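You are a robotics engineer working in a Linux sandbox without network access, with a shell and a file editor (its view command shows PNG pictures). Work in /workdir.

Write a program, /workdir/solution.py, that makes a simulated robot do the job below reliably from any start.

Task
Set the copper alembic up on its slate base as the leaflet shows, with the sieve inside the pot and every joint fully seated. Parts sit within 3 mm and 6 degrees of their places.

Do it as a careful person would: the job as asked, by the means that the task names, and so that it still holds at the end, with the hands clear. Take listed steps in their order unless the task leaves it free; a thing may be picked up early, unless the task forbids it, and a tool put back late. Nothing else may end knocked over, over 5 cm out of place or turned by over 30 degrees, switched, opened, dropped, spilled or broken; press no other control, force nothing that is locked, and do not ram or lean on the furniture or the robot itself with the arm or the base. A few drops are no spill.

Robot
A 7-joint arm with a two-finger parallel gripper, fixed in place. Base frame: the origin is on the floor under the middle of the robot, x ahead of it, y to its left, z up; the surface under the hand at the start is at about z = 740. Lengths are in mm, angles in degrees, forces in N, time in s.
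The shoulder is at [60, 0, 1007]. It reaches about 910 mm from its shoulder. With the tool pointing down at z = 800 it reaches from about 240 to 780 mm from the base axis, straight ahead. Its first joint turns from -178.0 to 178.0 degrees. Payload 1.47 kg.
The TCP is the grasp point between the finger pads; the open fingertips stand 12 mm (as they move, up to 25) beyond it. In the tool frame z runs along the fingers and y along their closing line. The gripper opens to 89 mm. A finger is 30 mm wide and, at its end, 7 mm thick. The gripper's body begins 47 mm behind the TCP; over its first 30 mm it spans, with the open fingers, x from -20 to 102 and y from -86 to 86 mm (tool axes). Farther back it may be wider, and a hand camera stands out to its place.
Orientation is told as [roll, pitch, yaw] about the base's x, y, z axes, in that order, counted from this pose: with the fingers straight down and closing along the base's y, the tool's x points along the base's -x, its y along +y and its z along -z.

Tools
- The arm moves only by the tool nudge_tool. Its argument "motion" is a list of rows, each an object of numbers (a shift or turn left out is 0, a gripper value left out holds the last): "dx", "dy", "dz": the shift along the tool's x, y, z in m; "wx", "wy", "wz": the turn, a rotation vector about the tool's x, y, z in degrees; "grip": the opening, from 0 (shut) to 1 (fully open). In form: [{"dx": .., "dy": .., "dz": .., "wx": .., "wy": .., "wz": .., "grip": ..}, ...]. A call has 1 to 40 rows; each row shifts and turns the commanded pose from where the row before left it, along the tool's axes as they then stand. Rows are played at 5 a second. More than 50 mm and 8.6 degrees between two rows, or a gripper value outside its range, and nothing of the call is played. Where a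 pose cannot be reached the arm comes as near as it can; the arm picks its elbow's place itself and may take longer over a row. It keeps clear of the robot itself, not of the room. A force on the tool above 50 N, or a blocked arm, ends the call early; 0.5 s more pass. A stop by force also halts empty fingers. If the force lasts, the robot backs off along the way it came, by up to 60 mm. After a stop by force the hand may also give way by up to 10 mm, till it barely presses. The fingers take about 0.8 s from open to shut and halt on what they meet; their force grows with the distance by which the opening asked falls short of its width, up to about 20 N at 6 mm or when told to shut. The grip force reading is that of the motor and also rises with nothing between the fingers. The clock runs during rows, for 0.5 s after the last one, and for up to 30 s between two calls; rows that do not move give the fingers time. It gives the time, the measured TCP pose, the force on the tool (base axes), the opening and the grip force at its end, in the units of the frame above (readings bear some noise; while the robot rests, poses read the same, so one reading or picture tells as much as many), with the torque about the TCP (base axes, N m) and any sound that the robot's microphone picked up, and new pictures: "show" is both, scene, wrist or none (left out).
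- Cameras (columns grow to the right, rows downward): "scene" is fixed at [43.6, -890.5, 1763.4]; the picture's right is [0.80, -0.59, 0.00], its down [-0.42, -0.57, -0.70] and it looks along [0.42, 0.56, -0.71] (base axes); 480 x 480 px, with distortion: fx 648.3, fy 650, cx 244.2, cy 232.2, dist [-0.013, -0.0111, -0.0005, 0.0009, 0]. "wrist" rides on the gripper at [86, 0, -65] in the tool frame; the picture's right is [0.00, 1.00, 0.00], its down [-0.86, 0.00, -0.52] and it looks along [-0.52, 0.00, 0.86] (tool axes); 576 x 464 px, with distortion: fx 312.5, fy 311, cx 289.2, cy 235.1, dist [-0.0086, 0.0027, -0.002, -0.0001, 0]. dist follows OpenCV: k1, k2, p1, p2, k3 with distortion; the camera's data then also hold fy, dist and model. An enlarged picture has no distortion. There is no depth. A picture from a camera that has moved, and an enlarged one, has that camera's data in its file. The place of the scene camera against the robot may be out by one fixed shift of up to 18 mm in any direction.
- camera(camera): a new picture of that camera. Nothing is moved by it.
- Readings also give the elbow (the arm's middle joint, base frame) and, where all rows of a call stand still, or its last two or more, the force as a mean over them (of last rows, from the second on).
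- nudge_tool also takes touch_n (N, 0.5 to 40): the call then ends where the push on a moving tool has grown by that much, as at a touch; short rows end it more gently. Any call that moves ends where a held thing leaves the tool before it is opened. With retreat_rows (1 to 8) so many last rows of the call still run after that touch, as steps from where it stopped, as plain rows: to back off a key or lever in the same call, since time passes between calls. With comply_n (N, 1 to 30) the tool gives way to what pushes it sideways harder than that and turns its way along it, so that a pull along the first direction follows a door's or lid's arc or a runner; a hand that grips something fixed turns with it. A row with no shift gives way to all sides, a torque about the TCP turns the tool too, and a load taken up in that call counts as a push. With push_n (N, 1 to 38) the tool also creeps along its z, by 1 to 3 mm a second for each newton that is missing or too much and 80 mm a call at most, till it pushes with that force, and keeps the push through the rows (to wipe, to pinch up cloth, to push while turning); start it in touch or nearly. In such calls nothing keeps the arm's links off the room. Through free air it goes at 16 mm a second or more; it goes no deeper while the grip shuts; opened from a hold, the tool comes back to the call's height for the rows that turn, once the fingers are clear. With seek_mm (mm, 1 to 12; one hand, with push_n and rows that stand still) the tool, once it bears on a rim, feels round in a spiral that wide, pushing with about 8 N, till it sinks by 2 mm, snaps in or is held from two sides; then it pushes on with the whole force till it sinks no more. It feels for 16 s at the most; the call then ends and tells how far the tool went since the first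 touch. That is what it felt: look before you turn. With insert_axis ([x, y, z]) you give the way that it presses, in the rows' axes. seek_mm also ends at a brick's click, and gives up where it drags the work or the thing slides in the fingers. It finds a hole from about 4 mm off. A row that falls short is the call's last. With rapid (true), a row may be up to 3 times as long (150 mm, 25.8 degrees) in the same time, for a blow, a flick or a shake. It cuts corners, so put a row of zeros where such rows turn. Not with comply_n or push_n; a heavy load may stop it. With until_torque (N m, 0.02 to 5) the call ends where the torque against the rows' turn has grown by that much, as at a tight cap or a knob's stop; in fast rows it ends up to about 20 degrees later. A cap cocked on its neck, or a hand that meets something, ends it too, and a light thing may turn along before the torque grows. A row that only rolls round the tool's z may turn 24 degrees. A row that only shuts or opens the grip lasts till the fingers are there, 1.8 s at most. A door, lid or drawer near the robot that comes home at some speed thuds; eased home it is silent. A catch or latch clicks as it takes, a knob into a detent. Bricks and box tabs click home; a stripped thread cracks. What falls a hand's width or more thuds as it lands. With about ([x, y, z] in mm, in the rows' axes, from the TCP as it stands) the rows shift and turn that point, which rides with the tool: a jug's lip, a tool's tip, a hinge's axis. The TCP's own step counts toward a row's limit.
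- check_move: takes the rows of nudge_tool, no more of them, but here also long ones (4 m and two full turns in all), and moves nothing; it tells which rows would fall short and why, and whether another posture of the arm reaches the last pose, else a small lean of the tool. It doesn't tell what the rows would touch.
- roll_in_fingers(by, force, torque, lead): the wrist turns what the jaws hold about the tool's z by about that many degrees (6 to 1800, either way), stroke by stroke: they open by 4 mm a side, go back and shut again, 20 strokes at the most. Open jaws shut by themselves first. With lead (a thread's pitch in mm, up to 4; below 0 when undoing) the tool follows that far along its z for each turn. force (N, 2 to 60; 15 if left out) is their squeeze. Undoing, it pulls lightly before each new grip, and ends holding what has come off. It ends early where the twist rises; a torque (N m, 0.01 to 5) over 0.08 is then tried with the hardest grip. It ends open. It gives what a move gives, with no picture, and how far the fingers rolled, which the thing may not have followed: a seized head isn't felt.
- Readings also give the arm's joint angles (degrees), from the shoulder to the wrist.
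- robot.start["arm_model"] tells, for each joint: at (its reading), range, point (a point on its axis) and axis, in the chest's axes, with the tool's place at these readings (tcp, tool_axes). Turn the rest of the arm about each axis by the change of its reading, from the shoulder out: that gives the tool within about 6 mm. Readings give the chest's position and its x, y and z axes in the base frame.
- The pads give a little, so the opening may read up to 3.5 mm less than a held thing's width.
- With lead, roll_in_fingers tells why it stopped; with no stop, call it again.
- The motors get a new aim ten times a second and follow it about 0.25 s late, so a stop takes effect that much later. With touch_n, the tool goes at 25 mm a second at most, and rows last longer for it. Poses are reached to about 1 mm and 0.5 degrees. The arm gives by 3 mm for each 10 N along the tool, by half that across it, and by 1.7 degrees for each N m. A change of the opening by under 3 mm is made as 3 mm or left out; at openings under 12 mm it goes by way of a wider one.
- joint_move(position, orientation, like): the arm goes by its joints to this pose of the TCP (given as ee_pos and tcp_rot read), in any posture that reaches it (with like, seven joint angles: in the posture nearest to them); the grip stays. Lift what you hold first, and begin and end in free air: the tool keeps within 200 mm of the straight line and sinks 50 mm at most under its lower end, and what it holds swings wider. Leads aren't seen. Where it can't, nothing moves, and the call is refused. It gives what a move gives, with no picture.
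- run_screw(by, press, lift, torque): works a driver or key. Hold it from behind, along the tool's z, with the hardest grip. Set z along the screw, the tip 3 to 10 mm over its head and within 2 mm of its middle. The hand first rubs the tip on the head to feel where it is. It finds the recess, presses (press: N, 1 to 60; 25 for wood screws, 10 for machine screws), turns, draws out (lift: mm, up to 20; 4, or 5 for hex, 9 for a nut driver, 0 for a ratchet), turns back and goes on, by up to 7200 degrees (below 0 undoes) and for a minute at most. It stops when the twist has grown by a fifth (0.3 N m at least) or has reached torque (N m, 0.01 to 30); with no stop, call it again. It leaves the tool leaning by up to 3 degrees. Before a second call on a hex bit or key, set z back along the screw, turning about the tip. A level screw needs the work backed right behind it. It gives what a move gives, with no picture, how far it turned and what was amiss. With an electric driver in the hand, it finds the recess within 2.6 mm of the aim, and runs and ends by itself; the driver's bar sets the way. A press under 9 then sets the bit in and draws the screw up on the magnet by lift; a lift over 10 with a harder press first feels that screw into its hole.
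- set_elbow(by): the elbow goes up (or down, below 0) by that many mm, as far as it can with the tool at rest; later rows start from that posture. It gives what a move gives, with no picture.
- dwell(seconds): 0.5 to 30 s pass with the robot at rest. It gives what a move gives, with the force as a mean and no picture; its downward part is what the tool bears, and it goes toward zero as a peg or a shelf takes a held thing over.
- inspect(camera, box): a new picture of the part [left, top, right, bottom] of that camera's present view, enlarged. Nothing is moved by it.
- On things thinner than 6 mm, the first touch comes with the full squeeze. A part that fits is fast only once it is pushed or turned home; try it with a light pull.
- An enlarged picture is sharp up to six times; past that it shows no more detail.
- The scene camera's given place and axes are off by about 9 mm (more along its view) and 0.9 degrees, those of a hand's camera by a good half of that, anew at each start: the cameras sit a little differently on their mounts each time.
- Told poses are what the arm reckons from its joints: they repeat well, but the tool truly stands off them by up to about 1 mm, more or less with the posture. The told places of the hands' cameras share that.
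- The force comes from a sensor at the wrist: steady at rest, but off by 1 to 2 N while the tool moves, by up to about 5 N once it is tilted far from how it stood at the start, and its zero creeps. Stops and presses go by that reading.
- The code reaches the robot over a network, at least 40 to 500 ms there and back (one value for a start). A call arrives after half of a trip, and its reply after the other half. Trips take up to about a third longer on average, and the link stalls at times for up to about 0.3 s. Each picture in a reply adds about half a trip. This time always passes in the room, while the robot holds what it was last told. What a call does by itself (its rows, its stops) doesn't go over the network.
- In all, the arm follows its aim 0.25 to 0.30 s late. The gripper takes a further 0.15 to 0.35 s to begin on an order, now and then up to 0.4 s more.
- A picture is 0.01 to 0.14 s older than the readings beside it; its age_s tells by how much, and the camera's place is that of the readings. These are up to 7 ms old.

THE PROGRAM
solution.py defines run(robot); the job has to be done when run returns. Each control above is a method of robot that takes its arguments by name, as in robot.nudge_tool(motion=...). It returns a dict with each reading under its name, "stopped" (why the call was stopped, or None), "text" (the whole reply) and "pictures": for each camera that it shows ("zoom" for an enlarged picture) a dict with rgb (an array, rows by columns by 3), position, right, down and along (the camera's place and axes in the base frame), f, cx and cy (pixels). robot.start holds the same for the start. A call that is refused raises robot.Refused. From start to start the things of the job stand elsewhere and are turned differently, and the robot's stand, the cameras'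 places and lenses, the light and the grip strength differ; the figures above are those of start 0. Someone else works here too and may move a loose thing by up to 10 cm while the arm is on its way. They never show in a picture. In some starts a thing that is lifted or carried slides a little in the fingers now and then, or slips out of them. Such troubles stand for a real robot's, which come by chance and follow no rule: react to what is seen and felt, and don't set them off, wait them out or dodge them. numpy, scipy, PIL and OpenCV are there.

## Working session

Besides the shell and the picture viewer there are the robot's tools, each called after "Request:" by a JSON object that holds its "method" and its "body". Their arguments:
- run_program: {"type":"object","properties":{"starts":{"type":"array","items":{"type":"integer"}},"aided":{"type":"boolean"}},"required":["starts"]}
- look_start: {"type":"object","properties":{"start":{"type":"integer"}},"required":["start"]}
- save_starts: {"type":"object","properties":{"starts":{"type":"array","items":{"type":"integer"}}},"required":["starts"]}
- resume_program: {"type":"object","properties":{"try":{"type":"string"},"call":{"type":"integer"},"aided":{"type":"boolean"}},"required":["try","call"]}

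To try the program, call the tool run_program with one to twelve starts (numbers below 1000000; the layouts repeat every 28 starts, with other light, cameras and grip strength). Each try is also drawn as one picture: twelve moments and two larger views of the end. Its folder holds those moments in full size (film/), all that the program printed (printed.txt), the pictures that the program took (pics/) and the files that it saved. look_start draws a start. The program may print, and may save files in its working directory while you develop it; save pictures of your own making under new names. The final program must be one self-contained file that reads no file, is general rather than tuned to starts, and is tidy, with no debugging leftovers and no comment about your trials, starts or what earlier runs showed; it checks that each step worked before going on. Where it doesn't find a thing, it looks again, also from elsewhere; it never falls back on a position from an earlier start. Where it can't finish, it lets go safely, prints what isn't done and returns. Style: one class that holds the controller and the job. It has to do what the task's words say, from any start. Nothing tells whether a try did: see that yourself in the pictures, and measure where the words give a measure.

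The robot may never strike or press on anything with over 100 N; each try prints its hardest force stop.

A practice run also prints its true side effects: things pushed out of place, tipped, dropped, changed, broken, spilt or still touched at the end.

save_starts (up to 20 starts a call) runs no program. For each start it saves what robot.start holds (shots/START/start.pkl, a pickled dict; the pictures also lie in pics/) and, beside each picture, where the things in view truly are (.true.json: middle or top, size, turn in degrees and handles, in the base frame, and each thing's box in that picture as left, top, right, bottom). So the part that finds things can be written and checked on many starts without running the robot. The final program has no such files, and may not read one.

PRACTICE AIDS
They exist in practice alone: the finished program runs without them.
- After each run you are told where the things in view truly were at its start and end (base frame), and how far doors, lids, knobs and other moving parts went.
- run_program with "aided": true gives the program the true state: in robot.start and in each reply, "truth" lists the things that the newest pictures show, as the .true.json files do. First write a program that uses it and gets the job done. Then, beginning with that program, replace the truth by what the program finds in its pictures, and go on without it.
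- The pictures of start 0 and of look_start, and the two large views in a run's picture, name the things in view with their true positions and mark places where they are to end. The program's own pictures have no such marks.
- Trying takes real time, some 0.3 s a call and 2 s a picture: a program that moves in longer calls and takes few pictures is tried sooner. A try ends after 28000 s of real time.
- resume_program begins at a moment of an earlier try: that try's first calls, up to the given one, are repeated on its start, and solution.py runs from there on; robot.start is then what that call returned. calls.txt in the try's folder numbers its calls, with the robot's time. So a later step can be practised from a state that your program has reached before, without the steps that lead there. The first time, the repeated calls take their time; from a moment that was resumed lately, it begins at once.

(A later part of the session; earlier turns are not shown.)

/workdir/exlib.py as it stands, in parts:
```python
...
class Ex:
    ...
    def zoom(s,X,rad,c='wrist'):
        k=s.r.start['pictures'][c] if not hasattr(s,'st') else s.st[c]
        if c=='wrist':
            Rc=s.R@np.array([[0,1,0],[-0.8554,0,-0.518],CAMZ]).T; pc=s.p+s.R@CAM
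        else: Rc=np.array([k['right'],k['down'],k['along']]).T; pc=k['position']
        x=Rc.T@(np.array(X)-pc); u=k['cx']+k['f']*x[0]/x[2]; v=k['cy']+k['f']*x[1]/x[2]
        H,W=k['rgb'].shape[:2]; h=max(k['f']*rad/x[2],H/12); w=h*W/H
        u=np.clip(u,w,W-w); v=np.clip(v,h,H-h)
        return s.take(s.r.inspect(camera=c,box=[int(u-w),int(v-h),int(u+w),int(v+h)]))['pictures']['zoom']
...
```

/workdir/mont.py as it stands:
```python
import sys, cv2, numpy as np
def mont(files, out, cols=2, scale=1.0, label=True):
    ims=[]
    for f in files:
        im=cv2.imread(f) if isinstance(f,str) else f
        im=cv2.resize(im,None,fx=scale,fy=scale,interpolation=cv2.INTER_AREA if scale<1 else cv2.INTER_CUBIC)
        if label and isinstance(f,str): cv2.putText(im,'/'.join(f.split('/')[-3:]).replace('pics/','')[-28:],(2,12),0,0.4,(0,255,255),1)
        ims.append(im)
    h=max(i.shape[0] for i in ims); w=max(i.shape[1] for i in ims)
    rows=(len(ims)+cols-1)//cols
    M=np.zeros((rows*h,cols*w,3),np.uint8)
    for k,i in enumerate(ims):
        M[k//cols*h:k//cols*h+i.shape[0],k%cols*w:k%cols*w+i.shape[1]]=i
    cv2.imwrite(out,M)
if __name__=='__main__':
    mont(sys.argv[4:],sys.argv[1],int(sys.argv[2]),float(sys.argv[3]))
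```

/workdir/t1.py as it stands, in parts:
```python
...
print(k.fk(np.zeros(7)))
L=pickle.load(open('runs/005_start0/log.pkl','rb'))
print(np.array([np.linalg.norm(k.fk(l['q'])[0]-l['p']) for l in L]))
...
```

Request:
{"method": "run_program", "body": {"starts": [16,27,20], "aided": true}}

```text
start 16: the program ran to its end; ended at 195 s after 150 calls; force stops 0; side effects: none; picture: runs/007_start16/film.png
truly, at the start (base frame, mm): spirit burner middle [94.0, 449.0, 758.0], turned 82.0 degrees; glass receiver middle [509.0, 52.0, 760.0], turned 177.0 degrees; black stove middle [163.0, 490.0, 766.0], turned 55.0 degrees; brass stand middle [285.0, 265.0, 773.0], turned 67.0 degrees; copper pot middle [283.0, 439.0, 774.0], turned 77.0 degrees; plant sieve middle [677.0, 239.0, 756.0], turned 34.0 degrees; copper column middle [345.0, 587.0, 763.0], turned 111.0 degrees; onion dome middle [492.0, 423.0, 769.0], turned -138.0 degrees; cooling bucket middle [584.0, -14.0, 776.0], turned -144.0 degrees; cooling coil middle [369.0, 172.0, 763.0], turned 15.0 degrees; swan neck middle [675.0, 124.0, 803.0], turned -45.0 degrees; dial thermometer middle [489.0, -22.0, 757.0], turned -168.0 degrees; blue capped bottle middle [32.0, 491.0, 777.0], turned -45.0 degrees; pink capped bottle middle [78.0, 536.0, 777.0], turned -45.0 degrees; slate alembic base middle [460.0, 262.0, 751.0], turned -45.0 degrees; orange capped bottle middle [-12.0, 535.0, 777.0], turned -45.0 degrees
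truly, at the end (base frame, mm): spirit burner middle [94.0, 449.0, 758.0], turned 82.0 degrees; glass receiver middle [509.0, 52.0, 760.0], turned 177.0 degrees; black stove middle [163.0, 490.0, 766.0], turned 55.0 degrees; brass stand middle [285.0, 265.0, 773.0], turned 67.0 degrees; copper pot middle [283.0, 439.0, 774.0], turned 77.0 degrees; plant sieve middle [677.0, 239.0, 756.0], turned 34.0 degrees; copper column middle [345.0, 587.0, 763.0], turned 111.0 degrees; onion dome middle [492.0, 423.0, 769.0], turned -138.0 degrees; cooling bucket middle [584.0, -14.0, 776.0], turned -144.0 degrees; cooling coil middle [369.0, 172.0, 763.0], turned 15.0 degrees; swan neck middle [675.0, 124.0, 803.0], turned -45.0 degrees; dial thermometer middle [489.0, -22.0, 757.0], turned -168.0 degrees; slate alembic base middle [460.0, 262.0, 751.0], turned -45.0 degrees; alembic leaflet middle [651.0, 482.0, 873.0], turned -44.0 degrees
7.1, 13.4] F [0.1, -0.1, -0.3] None
move [305.3  33.2 939.7] err [-0.7  0.7 -0.2] [-0.21  0.2   0.05] q [12.7, -25.4, -44.7, 152.8, 31.3, 81.4, 46.1] F [0.4, 1.1, -0.1] None
jm [ 494. -104.  941.] like [ 17.  -7. -52. 141.  69.  58.  52.] got [13.8, -6.8, -49.1, 140.7, 69.0, 57.9, 52.2] t 143.1 err [-0.6  0.7 -0.5] None
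move [ 493.5 -104.5  811.5] err [ 0.3 -0.6  0.6] [-0.16 -0.4   0.2 ] q [10.0, 24.2, -48.0, 138.3, 91.7, 74.6, 29.0] F [0.5, 0.0, -0.3] None
move [ 493.5 -104.5  941.5] err [-0.1  0.3 -0.2] [0.07 0.1  0.1 ] q [16.6, -7.2, -51.8, 140.6, 68.7, 57.5, 52.5] F [0.2, 0.3, 0.2] None
jm [342.  21. 935.] like [ 12. -28. -46. 156.  38.  70.  52.] got [12.9, -28.3, -46.9, 155.9, 37.4, 70.3, 52.0] t 149.8 err [ 0.2 -0.7 -0.2] None
move [342.4  21.1 804.9] err [0.7 0.5 0.7] [-0.03 -0.    0.1 ] q [22.9, 11.4, -55.0, 153.6, 63.8, 75.4, 15.6] F [0.4, -0.1, -0.3] None
move [342.4  21.1 934.9] err [-0.3  1.  -0.6] [ 0.34 -0.2  -0.15] q [14.4, -29.9, -48.5, 156.7, 36.6, 69.0, 52.8] F [0.1, 0.2, 0.1] None
jm [450. -61. 930.] like [ 19. -23. -50. 154.  63.  45.  55.] got [17.4, -22.6, -49.0, 153.5, 63.6, 45.5, 54.8] t 157.9 err [-0.  -0.4 -0.1] None
move [450.  -61.  800.1] err [-0.6  1.  -0.7] [ 0.03 -0.   -0.1 ] q [22.7, 19.7, -56.8, 149.8, 95.4, 72.1, 23.3] F [0.4, -0.2, -0.2] None
move [450.  -61.  930.1] err [-0.1 -0.8  0.8] [0.09 0.1  0.05] q [20.0, -24.3, -51.3, 153.8, 61.9, 43.6, 56.2] F [0.2, 0.5, 0.0] None
jm [ 413.  236. 1000.] like [ 34. -10.   0. 122.  -0.  68.   4.] got [35.3, -9.8, -1.5, 122.1, -0.3, 67.6, 4.1] t 164.5 err [-0.6 -0.1 -0.6] None
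step 0.2 [-0.   0.1 -0. ] [-0.   0.1 -0. ] [-0.1, 0.1, -150.3]
step 0.2 [0. 0. 0.] [0. 0. 0.] [-0.1, 0.1, -150.3]
step 0.2 [ 1.1 -0.2  0.3] [ 1.1 -0.2  0.1] [-0.1, 0.1, -150.3]
step 0.2 [0. 0. 0.] [0. 0. 0.] [-0.1, 0.1, -150.3]
step 0.5 [0. 0. 0.] [0. 0. 0.] [-0.1, 0.1, -150.3]
step 0.5 [0.8 0.1 0. ] [ 0.8  0.1 -0.2] [-0.1, 0.1, -150.3]
step 0.5 [0. 0. 0.] [0. 0. 0.] [-0.1, 0.1, -150.3]
step -0.5 [0. 0. 0.] [0. 0. 0.] [-0.1, 0.1, -150.3]
step -0.5 [-0.6  0.   0.1] [-0.8 -0.1 -0. ] [-0.1, 0.1, -150.3]
step -0.5 [-0.1 -0.  -0. ] [ 0.  -0.  -0.1] [-0.1, 0.1, -150.3]
step 1 [1.  0.2 0.3] [1.  0.2 0.1] [-0.1, 0.1, -150.3]
step -1 [-1.3  0.1 -0.2] [-1.3 -0.  -0. ] [-0.1, 0.1, -150.3]
step 2 [ 2.2 -0.1  0.2] [ 2.2 -0.2  0. ] [-0.1, 0.1, -150.3]
step -2 [-1.9  0.3 -0. ] [-1.8  0.3 -0.1] [-0.1, 0.1, -150.3]
step 0 [-0.1 -0.  -0. ] [-0.1 -0.  -0. ] [-0.1, 0.1, -150.3]
step 0 [0. 0. 0.] [0. 0. 0.] [-0.1, 0.1, -150.3]

start 27: the program ran to its end; ended at 240 s after 149 calls; force stops 0; side effects: none; picture: runs/007_start27/film.png
truly, at the start (base frame, mm): spirit burner middle [249.0, 528.0, 758.0], turned -141.0 degrees; glass receiver middle [474.0, 157.0, 760.0], turned -98.0 degrees; black stove middle [415.0, 584.0, 766.0], turned 102.0 degrees; brass stand middle [329.0, 432.0, 773.0], turned -148.0 degrees; copper pot middle [211.0, 384.0, 774.0], turned -69.0 degrees; plant sieve middle [706.0, 293.0, 756.0], turned 12.0 degrees; copper column middle [366.0, 224.0, 763.0], turned -125.0 degrees; onion dome middle [575.0, 395.0, 769.0], turned -19.0 degrees; cooling bucket middle [635.0, -9.0, 776.0], turned -131.0 degrees; cooling coil middle [564.0, 78.0, 763.0], turned -148.0 degrees; swan neck middle [711.0, 159.0, 803.0], turned -45.0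 degrees; dial thermometer middle [493.0, 47.0, 757.0], turned 133.0 degrees; blue capped bottle middle [68.0, 526.0, 777.0], turned -45.0 degrees; pink capped bottle middle [113.0, 571.0, 777.0], turned -45.0 degrees; orange capped bottle middle [23.0, 571.0, 777.0], turned -45.0 degrees; slate alembic base middle [495.0, 297.0, 751.0], turned -45.0 degrees
truly, at the end (base frame, mm): spirit burner middle [249.0, 528.0, 758.0], turned -141.0 degrees; glass receiver middle [474.0, 157.0, 760.0], turned -98.0 degrees; black stove middle [415.0, 584.0, 766.0], turned 102.0 degrees; brass stand middle [329.0, 432.0, 773.0], turned -148.0 degrees; copper pot middle [211.0, 384.0, 774.0], turned -69.0 degrees; plant sieve middle [706.0, 293.0, 756.0], turned 12.0 degrees; copper column middle [366.0, 224.0, 763.0], turned -125.0 degrees; onion dome middle [575.0, 395.0, 769.0], turned -19.0 degrees; cooling bucket middle [635.0, -9.0, 776.0], turned -131.0 degrees; cooling coil middle [564.0, 78.0, 763.0], turned -148.0 degrees; swan neck middle [711.0, 159.0, 803.0], turned -45.0 degrees; dial thermometer middle [493.0, 47.0, 757.0], turned 133.0 degrees; slate alembic base middle [495.0, 297.0, 751.0], turned -45.0 degrees; alembic leaflet middle [685.0, 546.0, 873.0], turned -46.0 degrees
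05] q [37.9, 40.1, -66.6, 136.1, 69.4, 101.5, 7.8] F [-0.4, 0.0, 0.3] None
move [383.3  26.2 933.7] err [-0.6  0.1  0.3] [0.07 0.2  0.1 ] q [64.7, 26.6, -99.2, 135.9, 58.4, 107.3, 23.6] F [-0.3, 0.4, -0.2] None
jm [552. -92. 941.] like [ 49.  30. -89. 131.  93.  85.  51.] got [48.7, 27.2, -87.1, 131.0, 90.5, 83.0, 50.9] t 170.2 err [0.3 0.2 0.2] None
move [552.  -92.  811.5] err [ 0.1 -1.  -1. ] [ 0.23 -0.4  -0.1 ] q [28.0, 42.3, -63.1, 131.2, 105.7, 87.5, 35.7] F [-0.2, 0.0, 0.1] None
move [552.  -92.  941.5] err [0.2 0.6 0.6] [0.46 0.1  0.16] q [50.1, 25.7, -87.7, 131.8, 90.4, 80.9, 50.8] F [0.2, 0.0, -0.1] None
jm [473. -13. 935.] like [  90.   34. -120.  153.   94.   82.   50.] got [88.6, 35.1, -119.2, 152.9, 94.5, 83.3, 50.4] t 178.2 err [-0.1 -0.4  0.2] None
move [473.  -13.  804.9] err [ 0.8  0.6 -0.4] [-0.17 -0.1  -0.1 ] q [46.9, 27.8, -70.5, 151.2, 106.9, 77.1, 28.3] F [-0.5, 0.1, 0.3] None
move [473.  -13.  934.9] err [-0.7 -1.6  0.1] [ 0.1  0.2 -0. ] q [91.1, 32.8, -121.2, 152.9, 93.2, 80.8, 50.4] F [0.0, 0.0, 0.2] None
jm [453.   7. 930.] like [-80. -36.  53. 158.  95.  80.  51.] got [-75.7, -33.1, 49.8, 158.2, 93.6, 76.5, 50.7] t 188.8 err [-0.2  0.2  0.2] None
move [453.    7.  800.1] err [ 0.2 -0.7 -0.2] [-0.21 -0.    0.05] q [-85.0, 17.3, 63.5, 153.8, 97.8, 39.1, 18.1] F [-0.1, -0.1, 0.6] None
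move [453.    7.  930.1] err [-0.2  0.5 -0.6] [ 0.07 -0.    0.1 ] q [-78.8, -35.2, 52.4, 158.3, 94.7, 78.8, 51.0] F [-0.5, 0.3, 0.7] None
jm [ 446.  267. 1000.] like [ 35.  -1.   0. 113.   0.  68.   4.] got [30.9, -0.9, 3.8, 112.4, 0.1, 68.8, 3.7] t 198.0 err [ 0.4 -0.2  0.3] None
step 0.2 [ 0.1  0.1 -0. ] [ 0.1  0.1 -0. ] [0.0, -0.3, -149.3]
step 0.2 [-0.1 -0.1  0. ] [0. 0. 0.] [0.0, -0.3, -149.3]
step 0.2 [-0.1 -0.1  0. ] [0. 0. 0.] [0.0, -0.3, -149.3]
step 0.2 [0. 0. 0.] [-0.1 -0.1  0. ] [0.0, -0.3, -149.3]
step 0.5 [ 1.6 -0.9  0.2] [ 1.5 -0.8  0.2] [0.0, -0.3, -149.2]
step 0.5 [0. 0. 0.] [0. 0. 0.] [0.0, -0.3, -149.3]
step 0.5 [0.9 0.6 0.1] [0.8 0.6 0.1] [0.0, -0.3, -149.3]
step -0.5 [0. 0. 0.] [0. 0. 0.] [0.0, -0.3, -149.3]
step -0.5 [-1.  -0.5 -0.2] [-0.9 -0.4 -0.2] [0.0, -0.3, -149.3]
step -0.5 [0. 0. 0.] [0. 0. 0.] [0.0, -0.3, -149.3]
step 1 [0. 0. 0.] [0. 0. 0.] [0.0, -0.3, -149.3]
step -1 [0. 0. 0.] [0. 0. 0.] [0.0, -0.3, -149.3]
step 2 [1.  0.3 0.2] [0.9 0.2 0.2] [0.0, -0.3, -149.3]
step -2 [-1.1 -0.2  0.1] [-1.1 -0.2  0.1] [0.0, -0.3, -149.3]
step 0 [0. 0. 0.] [0. 0. 0.] [0.0, -0.3, -149.3]
step 0 [0. 0. 0.] [0. 0. 0.] [0.0, -0.3, -149.3]

start 20: the program ran to its end; ended at 170 s after 124 calls; force stops 0; side effects: none; picture: runs/007_start20/film.png
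truly, at the start (base frame, mm): spirit burner middle [270.0, 545.0, 758.0], turned -26.0 degrees; glass receiver middle [530.0, 213.0, 760.0], turned 24.0 degrees; black stove middle [412.0, 350.0, 766.0], turned -85.0 degrees; brass stand middle [388.0, 521.0, 773.0], turned 53.0 degrees; copper pot middle [312.0, 440.0, 774.0], turned -27.0 degrees; plant sieve middle [565.0, 590.0, 756.0], turned 129.0 degrees; copper column middle [345.0, 602.0, 763.0], turned 23.0 degrees; onion dome middle [218.0, 494.0, 769.0], turned 28.0 degrees; cooling bucket middle [721.0, 81.0, 776.0], turned 138.0 degrees; cooling coil middle [609.0, 141.0, 763.0], turned -48.0 degrees; swan neck middle [817.0, 194.0, 803.0], turned -45.0 degrees; dial thermometer middle [740.0, 369.0, 757.0], turned 38.0 degrees; slate alembic base middle [601.0, 332.0, 751.0], turned -45.0 degrees
truly, at the end (base frame, mm): spirit burner middle [270.0, 545.0, 758.0], turned -26.0 degrees; glass receiver middle [530.0, 213.0, 760.0], turned 24.0 degrees; black stove middle [412.0, 350.0, 766.0], turned -85.0 degrees; brass stand middle [388.0, 521.0, 773.0], turned 53.0 degrees; copper pot middle [312.0, 440.0, 774.0], turned -27.0 degrees; plant sieve middle [565.0, 590.0, 756.0], turned 129.0 degrees; copper column middle [345.0, 602.0, 763.0], turned 23.0 degrees; onion dome middle [218.0, 494.0, 769.0], turned 28.0 degrees; cooling bucket middle [721.0, 81.0, 776.0], turned 138.0 degrees; cooling coil middle [609.0, 141.0, 763.0], turned -48.0 degrees; swan neck middle [817.0, 194.0, 803.0], turned -45.0 degrees; dial thermometer middle [740.0, 369.0, 757.0], turned 38.0 degrees; slate alembic base middle [601.0, 332.0, 751.0], turned -45.0 degrees; alembic leaflet middle [827.0, 543.0,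 873.0], turned -46.0 degrees
7] [0.13 0.1  0.14] q [161.5, -50.0, -125.8, 71.5, -51.4, 51.1, 25.6] F [0.2, -0.1, 0.2] None
move [ 786.5  186.2 1049.1] err [-0.2  0.2 -0.5] [ 0.15 -0.1  -0.09] q [164.3, -48.2, -122.5, 60.7, -48.4, 62.0, 20.8] F [0.0, 0.1, -0.5] None
move [ 481.1  265.5 1050. ] err [ 0.7  1.3 -0.2] [-0.1  0.1  0.3] q [139.4, -19.7, -95.3, 98.2, -20.0, 80.4, 18.6] F [0.2, -0.3, 0.0] None
jm [482. 110. 932.] like [ 72. -36. -72. 151.  51.  25.  67.] got [70.7, -34.7, -71.5, 150.4, 53.4, 26.6, 64.6] t 120.2 err [-0.5 -0.5  0. ] None
move [482.2 110.4 801.9] err [-0.5  0.4 -0.2] [-0.16 -0.3  -0.15] q [99.0, -51.5, -103.8, 147.4, 59.8, 10.3, 38.7] F [0.1, 0.2, 0.0] None
move [482.2 110.4 931.9] err [ 0.4  0.9 -0.1] [ 0.31  0.3  -0.05] q [70.2, -33.4, -70.4, 150.2, 54.9, 26.8, 64.1] F [0.0, 0.0, -0.4] None
refused [253.4300568  322.03984068 935.50043951] it found no way there; nothing moved
refused [203.25234119 389.29013389 940.29873214] it found no way there; nothing moved
refused [136.53219814 456.0109401  937.29747949] it found no way there; nothing moved
jm [559.  34. 935.] like [ 89. -28. -99. 131.  48.  41.  64.] got [88.9, -28.8, -98.5, 131.4, 47.8, 40.8, 64.6] t 127.9 err [-0.2 -0.3  0.1] None
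move [558.9  33.6 804.9] err [-0.   0.8 -1. ] [-0.07  0.2  -0.1 ] q [105.6, -47.6, -116.9, 131.0, 43.2, 25.9, 52.6] F [0.2, -0.1, 0.1] None
move [558.9  33.6 934.9] err [ 0.4 -0.8  0.8] [0.09 0.1  0.05] q [88.9, -28.4, -98.5, 131.3, 47.9, 40.9, 64.5] F [0.5, 0.1, -0.4] None
jm [ 541.  299. 1000.] like [32. 18. -0. 89.  0. 73.  3.] got [31.4, 17.9, 0.5, 88.7, -0.1, 73.5, 3.0] t 135.6 err [-0.4  0.2 -0.5] None
step 0.2 [0. 0. 0.] [0. 0. 0.] [0.0, 0.0, -151.1]
step 0.2 [0. 0. 0.] [0. 0. 0.] [0.0, 0.0, -151.1]
step 0.2 [ 1.   0.5 -0.1] [ 0.9  0.4 -0.2] [0.0, 0.0, -151.1]
step 0.2 [0.1 0.  0. ] [0.1 0.  0. ] [0.0, 0.0, -151.1]
step 0.5 [ 0.4 -1.1  0.4] [ 0.3 -1.   0.4] [0.0, 0.0, -151.1]
step 0.5 [0.9 0.5 0. ] [ 1.   0.4 -0.1] [0.0, 0.0, -151.1]
step 0.5 [-0.1 -0.   0. ] [0. 0. 0.] [0.0, 0.0, -151.1]
step -0.5 [-0.1 -0.   0. ] [0. 0. 0.] [0.0, 0.0, -151.1]
step -0.5 [-0.8 -0.3 -0.1] [-0.8 -0.1  0. ] [0.0, 0.0, -151.1]
step -0.5 [0. 0. 0.] [0. 0. 0.] [0.0, 0.0, -151.1]
step 1 [0. 0. 0.] [0. 0. 0.] [0.0, 0.0, -151.1]
step -1 [0. 0. 0.] [0. 0. 0.] [0.0, 0.0, -151.1]
step 2 [0.9 0.5 0.3] [0.9 0.4 0.2] [0.0, 0.0, -151.1]
step -2 [-0.7 -0.5 -0.2] [-0.7 -0.5 -0.2] [0.0, 0.0, -151.1]
step 0 [0.  0.1 0. ] [0.  0.1 0. ] [0.0, 0.0, -151.1]
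step 0 [0. 0. 0.] [-0.1 -0.   0. ] [0.0, 0.0, -151.1]
```

```bash
cd /workdir; cat > vis.py <<'EOF'
import numpy as np, cv2, pickle
from scipy.spatial.transform import Rotation as Rot
from scipy import ndimage
from types import SimpleNamespace as NS
np.set_printoptions(suppress=True,precision=2,linewidth=170)
def mkview(l):
    p=l['pic']; A=np.array([p['right'],p['down'],p['along']]).T; U,_,V=np.linalg.svd(A)
    img=cv2.GaussianBlur(np.log(p['rgb'].astype(np.float32)+25),(0,0),1.0)
    return NS(rgb=p['rgb'],pos0=np.array(p['position'],float),A0=U@V,f=p['f'],c=np.array([p['cx'],p['cy']]),img=img,tag=l['tag'],p=l['p'],R=l['R'],w=l['w'],truth=l['truth'])
def cam(v,m): return v.pos0+v.A0@m[:3], v.A0@Rot.from_rotvec(m[3:],degrees=True).as_matrix()
def proj(v,m,X):
    pos,A=cam(v,m); x=(X-pos)@A; return v.c+v.f*x[...,:2]/x[...,2:]
def lathe(*loops):
    P=[];N0=[];N1=[];S=[]
    mask=np.zeros((600,240),np.uint8)
    for L in loops:
        L=np.array(L,float); d=np.roll(L,-1,0)-L; n=np.c_[d[:,1],-d[:,0]]/np.linalg.norm(d,axis=1)[:,None]
        P.append(L);N1.append(n);N0.append(np.roll(n,1,0))
        for a,e,k in zip(L,d,n):
            m=int(np.linalg.norm(e)/2.5+0.5)
            if abs(k[0])>0.3 and a[0]>0:
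                for t in (np.arange(m)+.5)/max(m,1): S.append(np.r_[a+t*e,k])
        cv2.fillPoly(mask,[np.round((L+[0,20])*4*16).astype(np.int32)],1,shift=4)
    mask=cv2.erode(mask,np.ones((5,5),np.uint8))
    return NS(P=np.vstack(P),N0=np.vstack(N0),N1=np.vstack(N1),S=np.array(S),mask=mask)
def hidden(sh,X,C):
    d=C-X; d/=np.linalg.norm(d,axis=1)[:,None]; Y=X[:,None]+d[:,None]*np.arange(0.5,110,0.8)[:,None]
    r=np.hypot(Y[...,0],Y[...,1])
    return sh.mask[np.clip(((Y[...,2]+20)*4+.5).astype(int),0,599),np.clip((r*4+.5).astype(int),0,239)].any(1)
def edges(sh,C,n=72):
    a=np.arange(n)*2*np.pi/n; e=np.c_[np.cos(a),np.sin(a)]; r,z=sh.P.T; rc=e@C[:2]
    f=[k[:,:1]*(rc-r[:,None])+k[:,1:]*(C[2]-z[:,None])>0 for k in (sh.N0,sh.N1)]
    crease=((sh.N0*sh.N1).sum(1)<0.87)[:,None]
    j,k=np.nonzero(((f[0]!=f[1])|(crease&f[0]))&(r>0)[:,None])
    X=np.c_[r[j,None]*e[k],z[j]];T=np.c_[-e[k,1],e[k,0],0*k]; idx=j; sil=(f[0]!=f[1])[j,k]
    r,z,nr,nz=sh.S.T; c=(nr*r+nz*(z-C[2]))/(nr*max(np.hypot(*C[:2]),1e-6)); ok=np.abs(c)<0.95
    for s in (1,-1):
        a=np.arctan2(C[1],C[0])+s*np.arccos(c[ok]); e=np.c_[np.cos(a),np.sin(a)]
        X=np.r_[X,np.c_[r[ok,None]*e,z[ok]]];T=np.r_[T,np.c_[-nz[ok,None]*e,nr[ok]]]; idx=np.r_[idx,-1-np.nonzero(ok)[0]]; sil=np.r_[sil,np.ones(ok.sum(),bool)]
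    ok=~hidden(sh,X,C)
    return X[ok],T[ok],idx[ok],sil[ok]
def profile(v,u,n,s):
    g=(u[:,None]+n[:,None]*s[None,:,None]).astype(np.float32)
    a=cv2.remap(v.img,(g+n[:,None]*0.75).astype(np.float32),None,cv2.INTER_LINEAR,borderMode=cv2.BORDER_REPLICATE)
    b=cv2.remap(v.img,(g-n[:,None]*0.75).astype(np.float32),None,cv2.INTER_LINEAR,borderMode=cv2.BORDER_REPLICATE)
    return np.linalg.norm(a-b,axis=2)
def gfit(views,sample,x0,sig,ranges,verbose=False):
    """sample(x,v) -> function x -> (pixels, pixels a step along the tangent)"""
    x=np.array(x0,float); x0=x.copy(); sig=np.array(sig,float); free=np.nonzero(sig>0)[0]
    for rg in ranges:
        Js=[];Es=[];s=np.linspace(-rg*2,rg*2,int(max(rg*8,21))|1)
        for v in views:
            fn=sample(x,v); u,u2=fn(x)
            if len(u)==0: continue
            t=u2-u; n=np.c_[t[:,1],-t[:,0]]/np.linalg.norm(t,axis=1)[:,None]
            ok=(u>4).all(1)&(u<np.array(v.rgb.shape[1::-1])-5).all(1)
            if not ok.any(): continue
            J=np.stack([((fn(x+0.01*np.eye(len(x))[k])[0]-u)*n).sum(1)/0.01 for k in free],1)
            Js.append(J[ok]);Es.append(profile(v,u[ok],n[ok],s))
        J=np.vstack(Js);E=np.vstack(Es); W=(E/(E+0.25))**3; W=W*(E>=ndimage.maximum_filter1d(E,3,axis=1)*0.9) if rg<3 else W
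        d=np.zeros(len(free))
        for it in range(15):
            p=J@d; K=W*np.exp(-0.5*((s-p[:,None])/(rg*0.6))**2); tot=K.sum(1)*(s[1]-s[0]); m=(K*s).sum(1)/(K.sum(1)+1e-12); w=tot/(tot+0.03)
            H=(J.T*w)@J+np.diag(1/sig[free]**2); d=np.linalg.solve(H,(J.T*w)@m-(x-x0)[free]/sig[free]**2)
        x[free]+=d
        if verbose: print(rg,x,'rms',np.sqrt((w*(m-J@d)**2).sum()/w.sum()).round(2),w.mean().round(2))
    return x,np.sqrt((w*(m-J@d)**2).sum()/w.sum())
def draw(v,u,scale=1,col=(0,255,0),im=None):
    if im is None: im=cv2.resize(v.rgb[...,::-1].copy(),None,fx=scale,fy=scale,interpolation=cv2.INTER_CUBIC)
    for p in u:
        q=np.round((p+.5)*scale-.5).astype(int)
        if 0<=q[0]<im.shape[1] and 0<=q[1]<im.shape[0]: im[q[1],q[0]:q[0]+2]=col
    return im
def load(d): return [mkview(l) for l in pickle.load(open(d+'/log.pkl','rb')) if l['kind']=='zoom']
EOF
cat > cal.py <<'EOF'
from vis import *
from mont import mont
import sys
def ring(ri,ro,z0,z1,c1,c2): return [(ri,z0),(ro,z0),(ro,z1-c2),(ro-c2,z1),(ri+c1,z1),(ri,z1-c1)]
def slate_sample(x,v):
    # x: mount6, pos3, yaw, dims: th, top, half, riH, roH, riC, roC, c1, c2, L, W
    def shapes(x):
        th,top,half,a,b,c,d,c1,c2=x[10:19]; return [(np.array(ring(a,b,th,top,c1,c2)),-half),(np.array(ring(c,d,th,top,c1,c2)),half)]
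    F=Rot.from_euler('z',x[9],degrees=True).as_matrix(); C=F.T@(cam(v,x[:6])[0]-x[6:9]); S=[]
    for P,h in shapes(x):
        X,T,j,sil=edges(lathe(P),C-[h,0,0]); ok=j>=0; S.append((X[ok,:2]/np.hypot(X[ok,0],X[ok,1])[:,None],T[ok],j[ok]))
    t=np.linspace(-.9,.9,30); B=[];BT=[]
    for ax in (0,1):
        for sg in (-1,1):
            for zz in (1,0):
                if zz==0 and C[ax]*sg<(120,55)[ax]+40: continue
                b=np.zeros((30,3)); b[:,ax]=sg;b[:,1-ax]=t;b[:,2]=zz; B.append(b); BT.append(np.tile(np.eye(3)[1-ax],(30,1)))
    B=np.vstack(B);BT=np.vstack(BT)
    def fn(x):
        X=[B*[x[19],x[20],x[10]]];T=[BT]
        for (P,h),(e,t,j) in zip(shapes(x),S): X.append(np.c_[P[j,:1]*e+[h,0],P[j,1]]);T.append(t)
        F=Rot.from_euler('z',x[9],degrees=True).as_matrix(); X=np.vstack(X)@F.T+x[6:9];T=np.vstack(T)@F.T
        return proj(v,x[:6],X),proj(v,x[:6],X+0.1*T)
    return fn
def calib(V,dims=[14,22,65,17.7,25,15.7,23,1.5,1.5,120,55],freed=True):
    b=[t for v in V for t in v.truth if t['name']=='slate alembic base'][0]
    x=np.r_[np.zeros(6),b['centre'][:2],740,b['yaw'],dims]
    x,_=gfit(V,slate_sample,x,[5]*3+[.5]*3+[1,1,.1,1]+[0]*11,[20,14,9,6,4,3])
    return gfit(V,slate_sample,x,[50]*3+[5]*3+[10,10,10,10]+([1,0]+[1]*9 if freed else [0]*11),[3,3,2,2,1.5,1.5,1.5])
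if __name__=='__main__':
  out={}
  for d in ['runs/007_start16','runs/007_start27','runs/007_start20']:
    V=[v for v in load(d) if v.tag=='slate']
    x,r=calib(V); print(x,r); out[d]=x
    for v in V:
        y,r=gfit([v],slate_sample,x,[0]*6+[10]*4+[0]*11,[3,2,1.5,1.5]); print('   ',(y-x)[6:10],r.round(2))
  pickle.dump(out,open('tmp/cal.pkl','wb'))
  mont([draw(v,slate_sample(x,v)(x)[0],1.3) for v in V[:6:2]+V[5:6]],'tmp/a.png',2)
EOF
time python3 cal.py
```

```text
[ -3.1    4.58  -3.04  -0.36  -0.09   0.2  459.04 261.42 737.92 -44.96  15.83  22.    65.08  17.69  25.87  15.76  23.83   0.     0.   119.8   54.83] 0.34363012830857625
    [-0.   -0.07 -0.09  0.1 ] 0.38
    [ 0.02 -0.15  0.05 -0.15] 0.32
    [0.08 0.08 0.19 0.08] 0.3
    [-0.14  0.09  0.06  0.01] 0.29
    [-0.03 -0.03 -0.04 -0.04] 0.32
    [-0.13 -0.04 -0.52 -0.03] 0.36
    [ 0.24 -0.16  0.49 -0.08] 0.41
    [ 0.16  0.06 -0.29  0.  ] 0.29
[ -2.24   0.1  -15.09   0.18  -0.14  -0.51 495.05 296.82 738.11 -44.83  15.58  22.    65.14  17.8   25.83  15.89  23.8   -0.01  -0.04 119.98  54.96] 0.3387192094107687
    [-0.07  0.09 -0.04  0.02] 0.27
    [ 0.16 -0.04 -0.2  -0.08] 0.26
    [-0.12 -0.28 -0.07  0.04] 0.24
    [-0.13 -0.08 -0.25 -0.04] 0.27
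    [-0.    0.15  0.24 -0.04] 0.28
    [-0.22 -0.17 -0.49 -0.08] 0.28
    [ 0.23 -0.05  0.23 -0.08] 0.38
    [0.04 0.21 0.14 0.11] 0.24
[ -2.55  -1.7    2.97   0.58  -0.17   0.01 600.93 332.98 738.2  -45.16  15.82  22.    64.87  17.63  25.79  15.65  23.78   0.01  -0.01 119.26  54.52] 0.3730468178036147
    [-0.02  0.21 -0.31  0.06] 0.32
    [-0.06 -0.06  0.   -0.09] 0.3
    [ 0.27 -0.44  0.21  0.08] 0.31
    [-0.32  0.08  0.35 -0.04] 0.29
    [ 0.01 -0.15  0.09 -0.02] 0.32
    [-0.18  0.11 -0.1  -0.  ] 0.31
    [ 0.13 -0.37  0.58 -0.06] 0.39
    [ 0.2   0.08 -0.07 -0.03] 0.25
real	0m7.077s
user	0m7.359s
sys	0m0.362s
```

View /workdir/tmp/a.png

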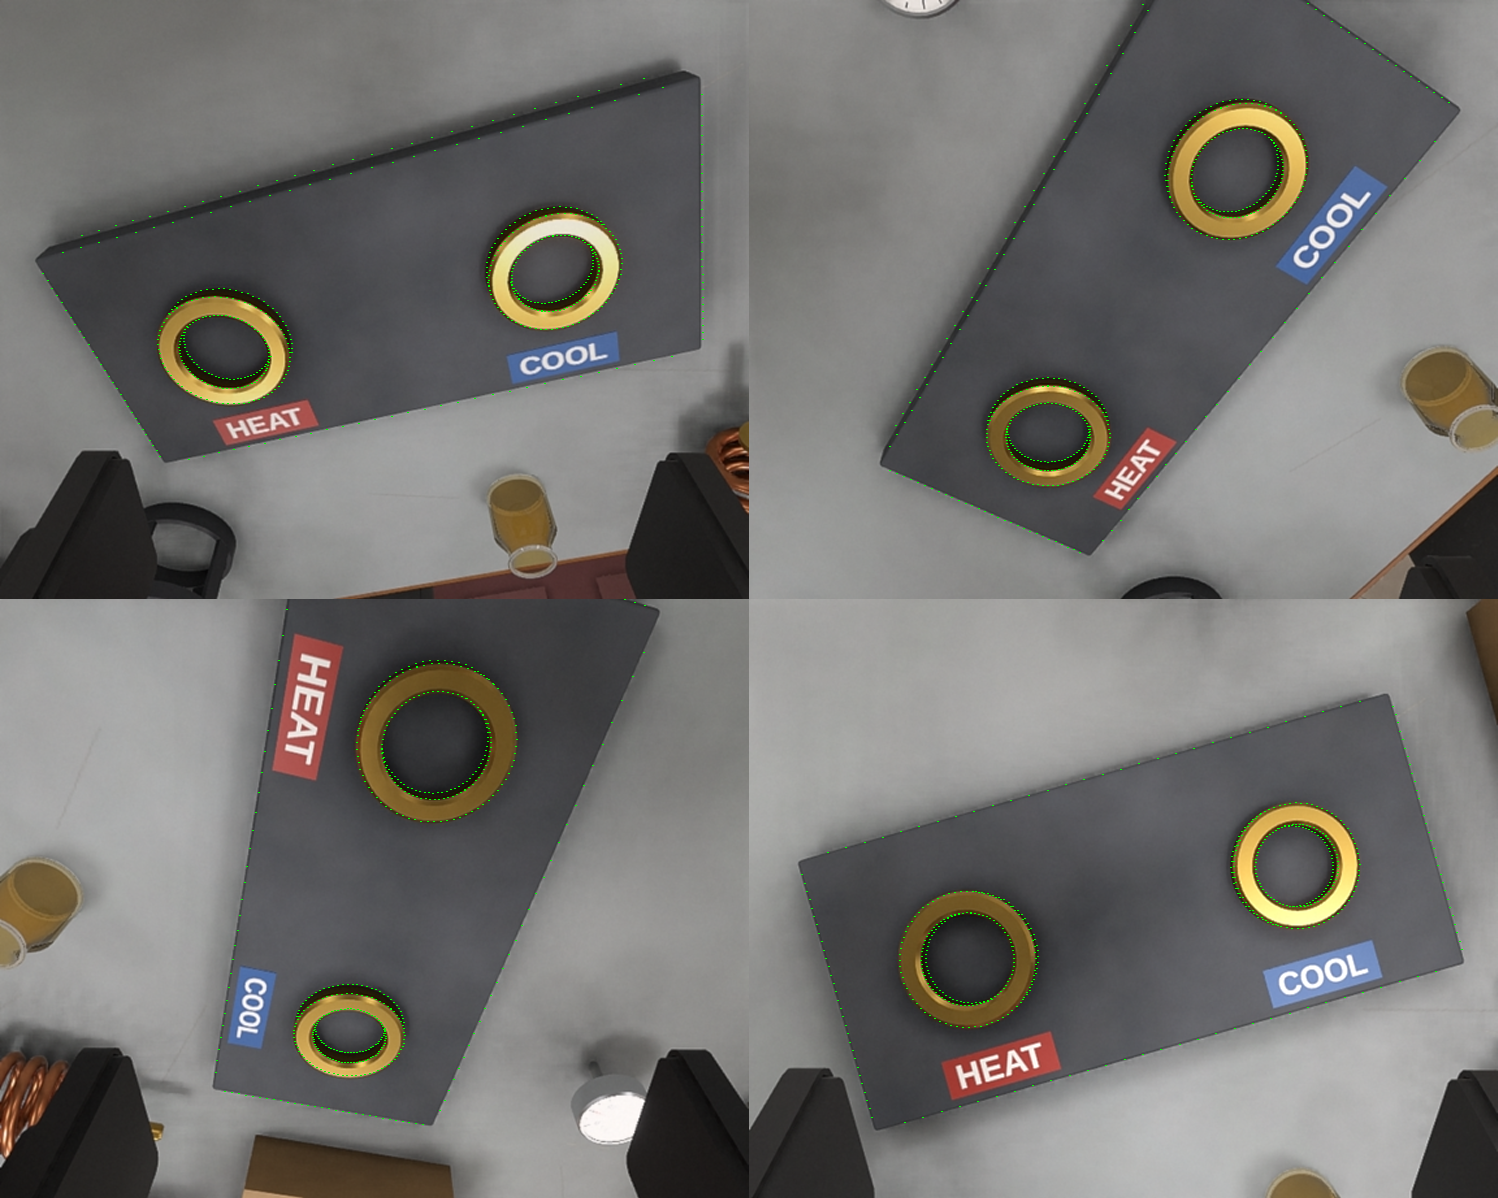

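```bash
cd /workdir; cat > side.py <<'EOF'
from vis import *
from mont import mont
cal=pickle.load(open('tmp/cal.pkl','rb'))
def views(name):
    out=[]
    for d,x in cal.items():
        for v in load(d):
            if v.tag==name:
                v.m=x[:6]; v.run=d; t=[t for t in v.truth if t['name']==name]
                if t: v.t=t[0]; out.append(v)
    return out
def rect(v,c,hw,z0,z1,k):
    pos,A=cam(v,v.m); d=np.r_[c[:2]-pos[:2],0]; d/=np.linalg.norm(d); e=np.array([d[1],-d[0],0])
    a=np.arange(-hw*k,hw*k)/k; z=z1-np.arange((z1-z0)*k)/k
    X=np.r_[c[:2],740]+a[None,:,None]*e+z[:,None,None]*np.array([0,0,1.])
    im=cv2.remap(v.rgb[...,::-1].copy(),proj(v,v.m,X).astype(np.float32),None,cv2.INTER_CUBIC)
    for r in range(-hw//5*5,hw,5):
        for zz in range(0,z1,5):
            p=(int((r+hw)*k),int((z1-zz)*k)); cv2.circle(im,p,1 if r%10 or zz%10 else 2,(255,0,0),-1)
            if r==0 and zz%10==0: cv2.putText(im,str(zz),(2,p[1]+4),0,.45,(0,0,255))
    cv2.putText(im,f'{v.tag} camz {pos[2]-740:.0f} d {np.linalg.norm(pos[:2]-c[:2]):.0f}',(30,12),0,.45,(0,0,255))
    return im
if __name__=='__main__':
    ims=[]
    for n in ['spirit burner','glass receiver','black stove','brass stand','copper pot','plant sieve','copper column','onion dome','cooling bucket','cooling coil','dial thermometer']:
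        V=[v for v in views(n) if cam(v,v.m)[0][2]<800]; print(n,len(V),len(views(n)))
        for v in V[-1:]:
            s=v.t['size']; hw=int(max(s)*0.62); k=500/(2*hw); ims.append(rect(v,np.array(v.t['centre']),hw,-int(hw*.2),int(hw*1.8),k))
    mont(ims,'tmp/a.png',3)
EOF
python3 side.py
```

```text
spirit burner 0 2
glass receiver 3 9
black stove 0 2
brass stand 1 3
copper pot 0 4
plant sieve 0 0
copper column 1 3
onion dome 0 2
cooling bucket 2 6
cooling coil 3 9
dial thermometer 2 6
```

View /workdir/tmp/a.png

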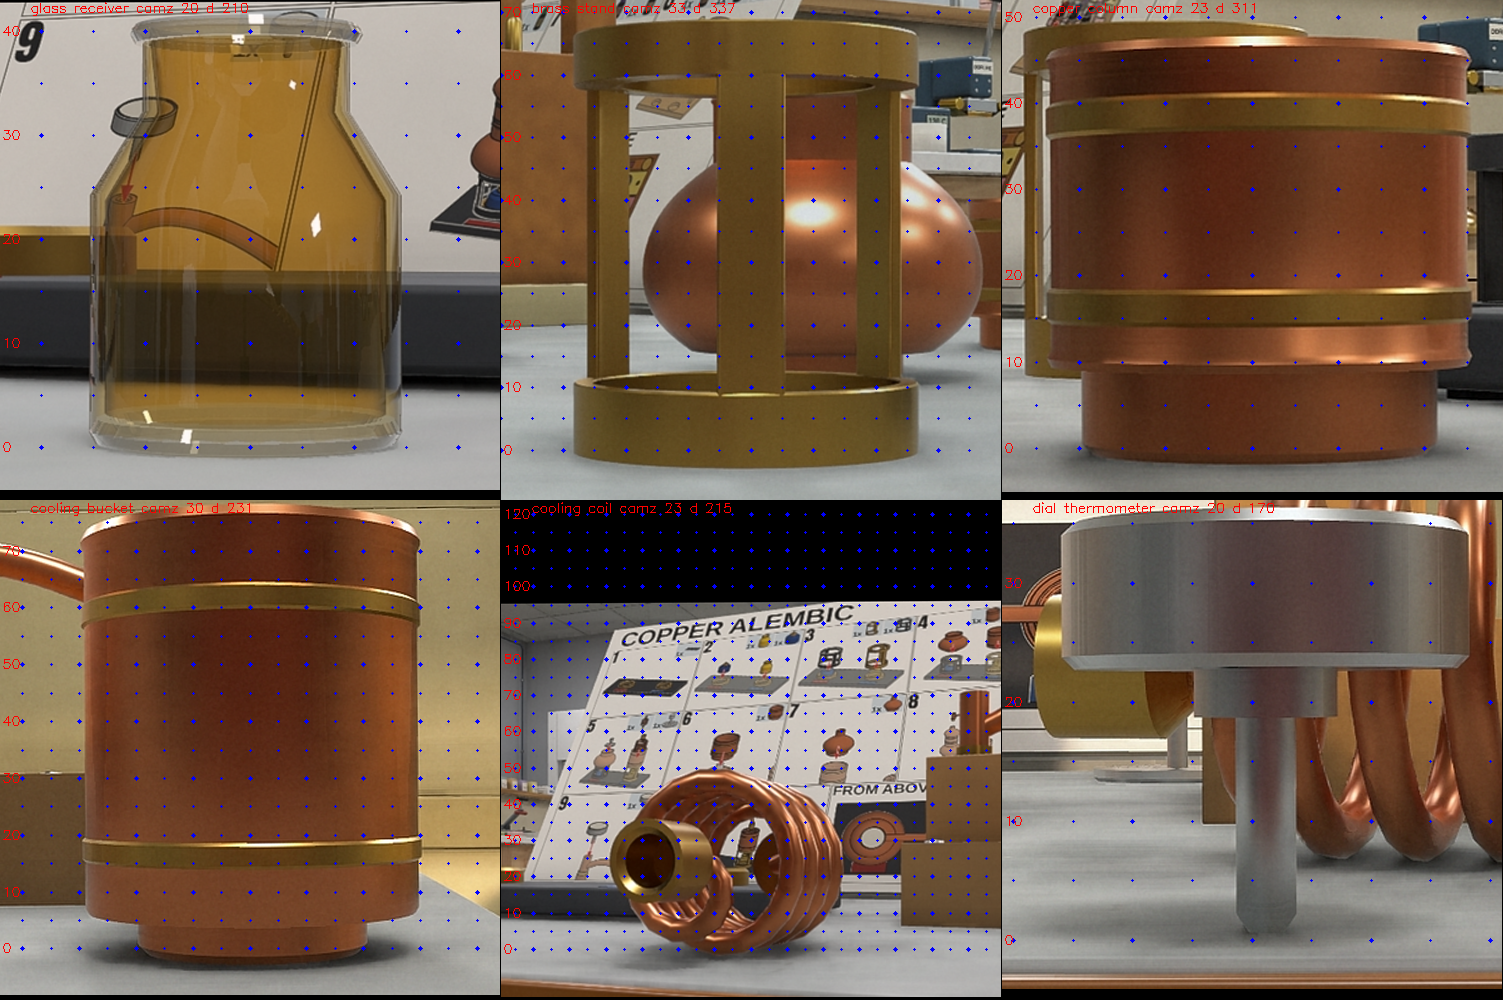

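```bash
cd /workdir; cat > prof.py <<'EOF'
from vis import *
from mont import mont
import sys, cal as C, side
G={
'spirit burner':[[(0,0),(16,0),(17,1),(17,20),(14,24),(7.5,26),(7.5,31),(2.8,33),(2.8,34.5),(1.8,34.5),(1.8,37),(0,37)]],
'glass receiver':[[(0,0),(14,0),(15,1),(15,24),(10,32),(10,38.5),(11,39),(11,40),(8.5,40),(8.5,32),(13.5,23.5),(13.5,2),(0,2)]],
'black stove':[[(26.5,0),(29.5,0),(29.5,10),(26.5,10)],[(20.7,44),(29.5,44),(29.5,52),(22.7,52),(20.7,50)]],
'brass stand':[[(24.5,0),(27.5,0),(27.5,10),(24.5,10)],[(19.7,58),(27.5,58),(27.5,66),(21.7,66),(19.7,64)]],
'copper pot':[[(0,0),(20,0),(20,6),(27,7),(33,12),(38,19),(40.5,26),(41,31),(40,37),(37,43),(31,49),(24,53),(24,66.5),(24.7,67),(24.5,68),(22.7,68),(21.2,66),(21.2,46),(0,46)]],
'plant sieve':[[(0,0),(20.5,0),(20.5,2),(2.5,2),(2.5,20),(7,20),(7,31),(6,32),(0,32)]],
'copper column':[[(18,0),(20.5,0),(20.5,10),(24,10),(24,44.5),(24.4,45),(24.2,46),(22.7,46),(21.2,44),(21.2,12),(18,12)]],
'onion dome':[[(0,0),(20.5,0),(20.5,9),(24,10),(27,14),(29,19),(29.5,23),(28.5,28),(25,33),(19,38),(12,42),(8.5,45),(8.5,58),(7,58),(5.5,56),(5.5,44),(0,44)]],
'cooling bucket':[[(0,0),(19,0),(19,6),(29.3,6),(29.3,70.5),(29.8,71),(29.6,72),(27.3,72),(27.3,8),(0,8)]],
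'dial thermometer':[[(0,0),(1.5,0),(2.5,2),(2.5,19),(6,19),(6,23),(16,23),(17,24),(17,33),(16,34),(0,34)]],
}
def allviews(n):
    V=side.views(n); return V
def fitprof(n,loops,V,vs=0.6):
    runs=sorted({v.run for v in V}); P0=np.vstack(loops).astype(float); cuts=np.cumsum([len(l) for l in loops])[:-1]; nr=2*len(runs)
    nxt=np.concatenate([np.roll(a,-1) for a in np.split(np.arange(len(P0)),cuts)])
    def sample(x,v):
        k=runs.index(v.run); P=x[nr:].reshape(-1,2); sh=lathe(*np.split(P,cuts)); o=np.r_[x[2*k:2*k+2],740]
        X,T,j,sil=edges(sh,cam(v,v.m)[0]-o); r=np.hypot(X[:,0],X[:,1]); e=X[:,:2]/r[:,None]; t=np.zeros(len(X)); j=j.copy()
        for i in np.nonzero(j<0)[0]:
            d=P[nxt]-P; tt=np.clip(((np.array([r[i],X[i,2]])-P)*d).sum(1)/(d*d).sum(1),0,1); j[i]=np.argmin(np.linalg.norm(P+tt[:,None]*d-[r[i],X[i,2]],axis=1)); t[i]=tt[j[i]]
        def fn(x):
            P=x[nr:].reshape(-1,2); Q=P[j]*(1-t[:,None])+P[nxt[j]]*t[:,None]; X=np.c_[Q[:,:1]*e,Q[:,1]]+np.r_[x[2*k:2*k+2],740]
            return proj(v,v.m,X),proj(v,v.m,X+.1*T)
        return fn
    x=np.r_[np.concatenate([[v for v in V if v.run==r][0].t['centre'][:2] for r in runs]),P0.ravel()]
    sg=np.where(P0==0,0,1.).ravel()
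    x,_=gfit(V,sample,x,np.r_[[3]*nr,sg*0],[10,7,5,3])
    x,r=gfit(V,sample,x,np.r_[[3]*nr,sg*vs*0.15],[8,6,4,3,3,2,2])
    print(n,len(V),r.round(2),[[tuple(float(a) for a in p) for p in l.round(1)] for l in np.split(x[nr:].reshape(-1,2),cuts)])
    return [draw(v,sample(x,v)(x)[0]) for v in V]
if __name__=='__main__':
    if 'runs/005_start0' not in side.cal:
        V=[v for v in load('runs/005_start0') if v.tag=='slate']; dims=[15.8,22,65,17.7,25.8,15.75,23.8,0.01,0.01,120,55]
        x=np.r_[np.zeros(6),610,-190,738.1,-90,dims]
        x,r=gfit(V,C.slate_sample,x,[5]*3+[.5]*3+[.1,.1,.01,.1]+[0]*11,[40,30,20,14,9,6,4,3,2],True); side.cal['runs/005_start0']=x; pickle.dump(side.cal,open('tmp/cal.pkl','wb'))
    ims=[]
    for n in sys.argv[1:]:
        n=[k for k in G if n in k][0]; V=allviews(n); I=fitprof(n,G[n],V); ims+=[I[0],I[-1],I[-2]]
    mont(ims,'tmp/a.png',3,0.95)
EOF
python3 prof.py burner pot dome sieve | tail -6
```

```text
3 [   1.61   -1.43    9.93    1.03    0.07    1.29  610.41 -191.59  738.12  -90.78   15.8    22.     65.     17.7    25.8    15.75   23.8     0.01    0.01  120.     55.  ] rms 0.69 0.92
2 [   1.48   -1.63   10.09    0.99    0.1     1.19  610.43 -191.57  738.12  -90.66   15.8    22.     65.     17.7    25.8    15.75   23.8     0.01    0.01  120.     55.  ] rms 0.86 0.82
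spirit burner 4 0.73 [[(0.0, 0.0), (15.9, 0.0), (16.6, 1.1), (16.9, 19.6), (14.1, 23.7), (8.2, 25.3), (8.0, 30.6), (2.0, 33.5), (2.1, 33.9), (2.1, 33.9), (2.0, 36.6), (0.0, 37.0)]]
copper pot 6 0.75 [[(0.0, 0.0), (20.1, 0.0), (20.0, 6.0), (27.0, 7.0), (33.0, 12.0), (38.9, 18.6), (40.6, 25.9), (40.2, 30.9), (38.9, 36.7), (36.2, 42.7), (31.0, 49.0), (24.0, 52.3), (21.9, 68.0), (24.3, 66.8), (24.0, 68.0), (21.0, 66.9), (21.0, 66.0), (21.7, 46.3), (0.0, 46.0)]]
onion dome 4 0.9 [[(0.0, 0.0), (20.4, 0.0), (20.5, 9.0), (24.3, 9.6), (26.9, 14.0), (28.9, 19.1), (29.2, 22.9), (28.0, 27.7), (24.7, 32.8), (19.0, 38.0), (11.8, 41.8), (8.7, 45.0), (5.9, 57.0), (7.2, 58.3), (5.8, 56.2), (5.7, 44.1), (0.0, 44.0)]]
plant sieve 2 0.79 [[(0.0, 0.0), (20.6, 0.0), (21.0, 1.2), (2.3, 2.2), (2.5, 20.0), (6.8, 20.4), (6.9, 30.6), (6.0, 31.8), (0.0, 32.0)]]
```

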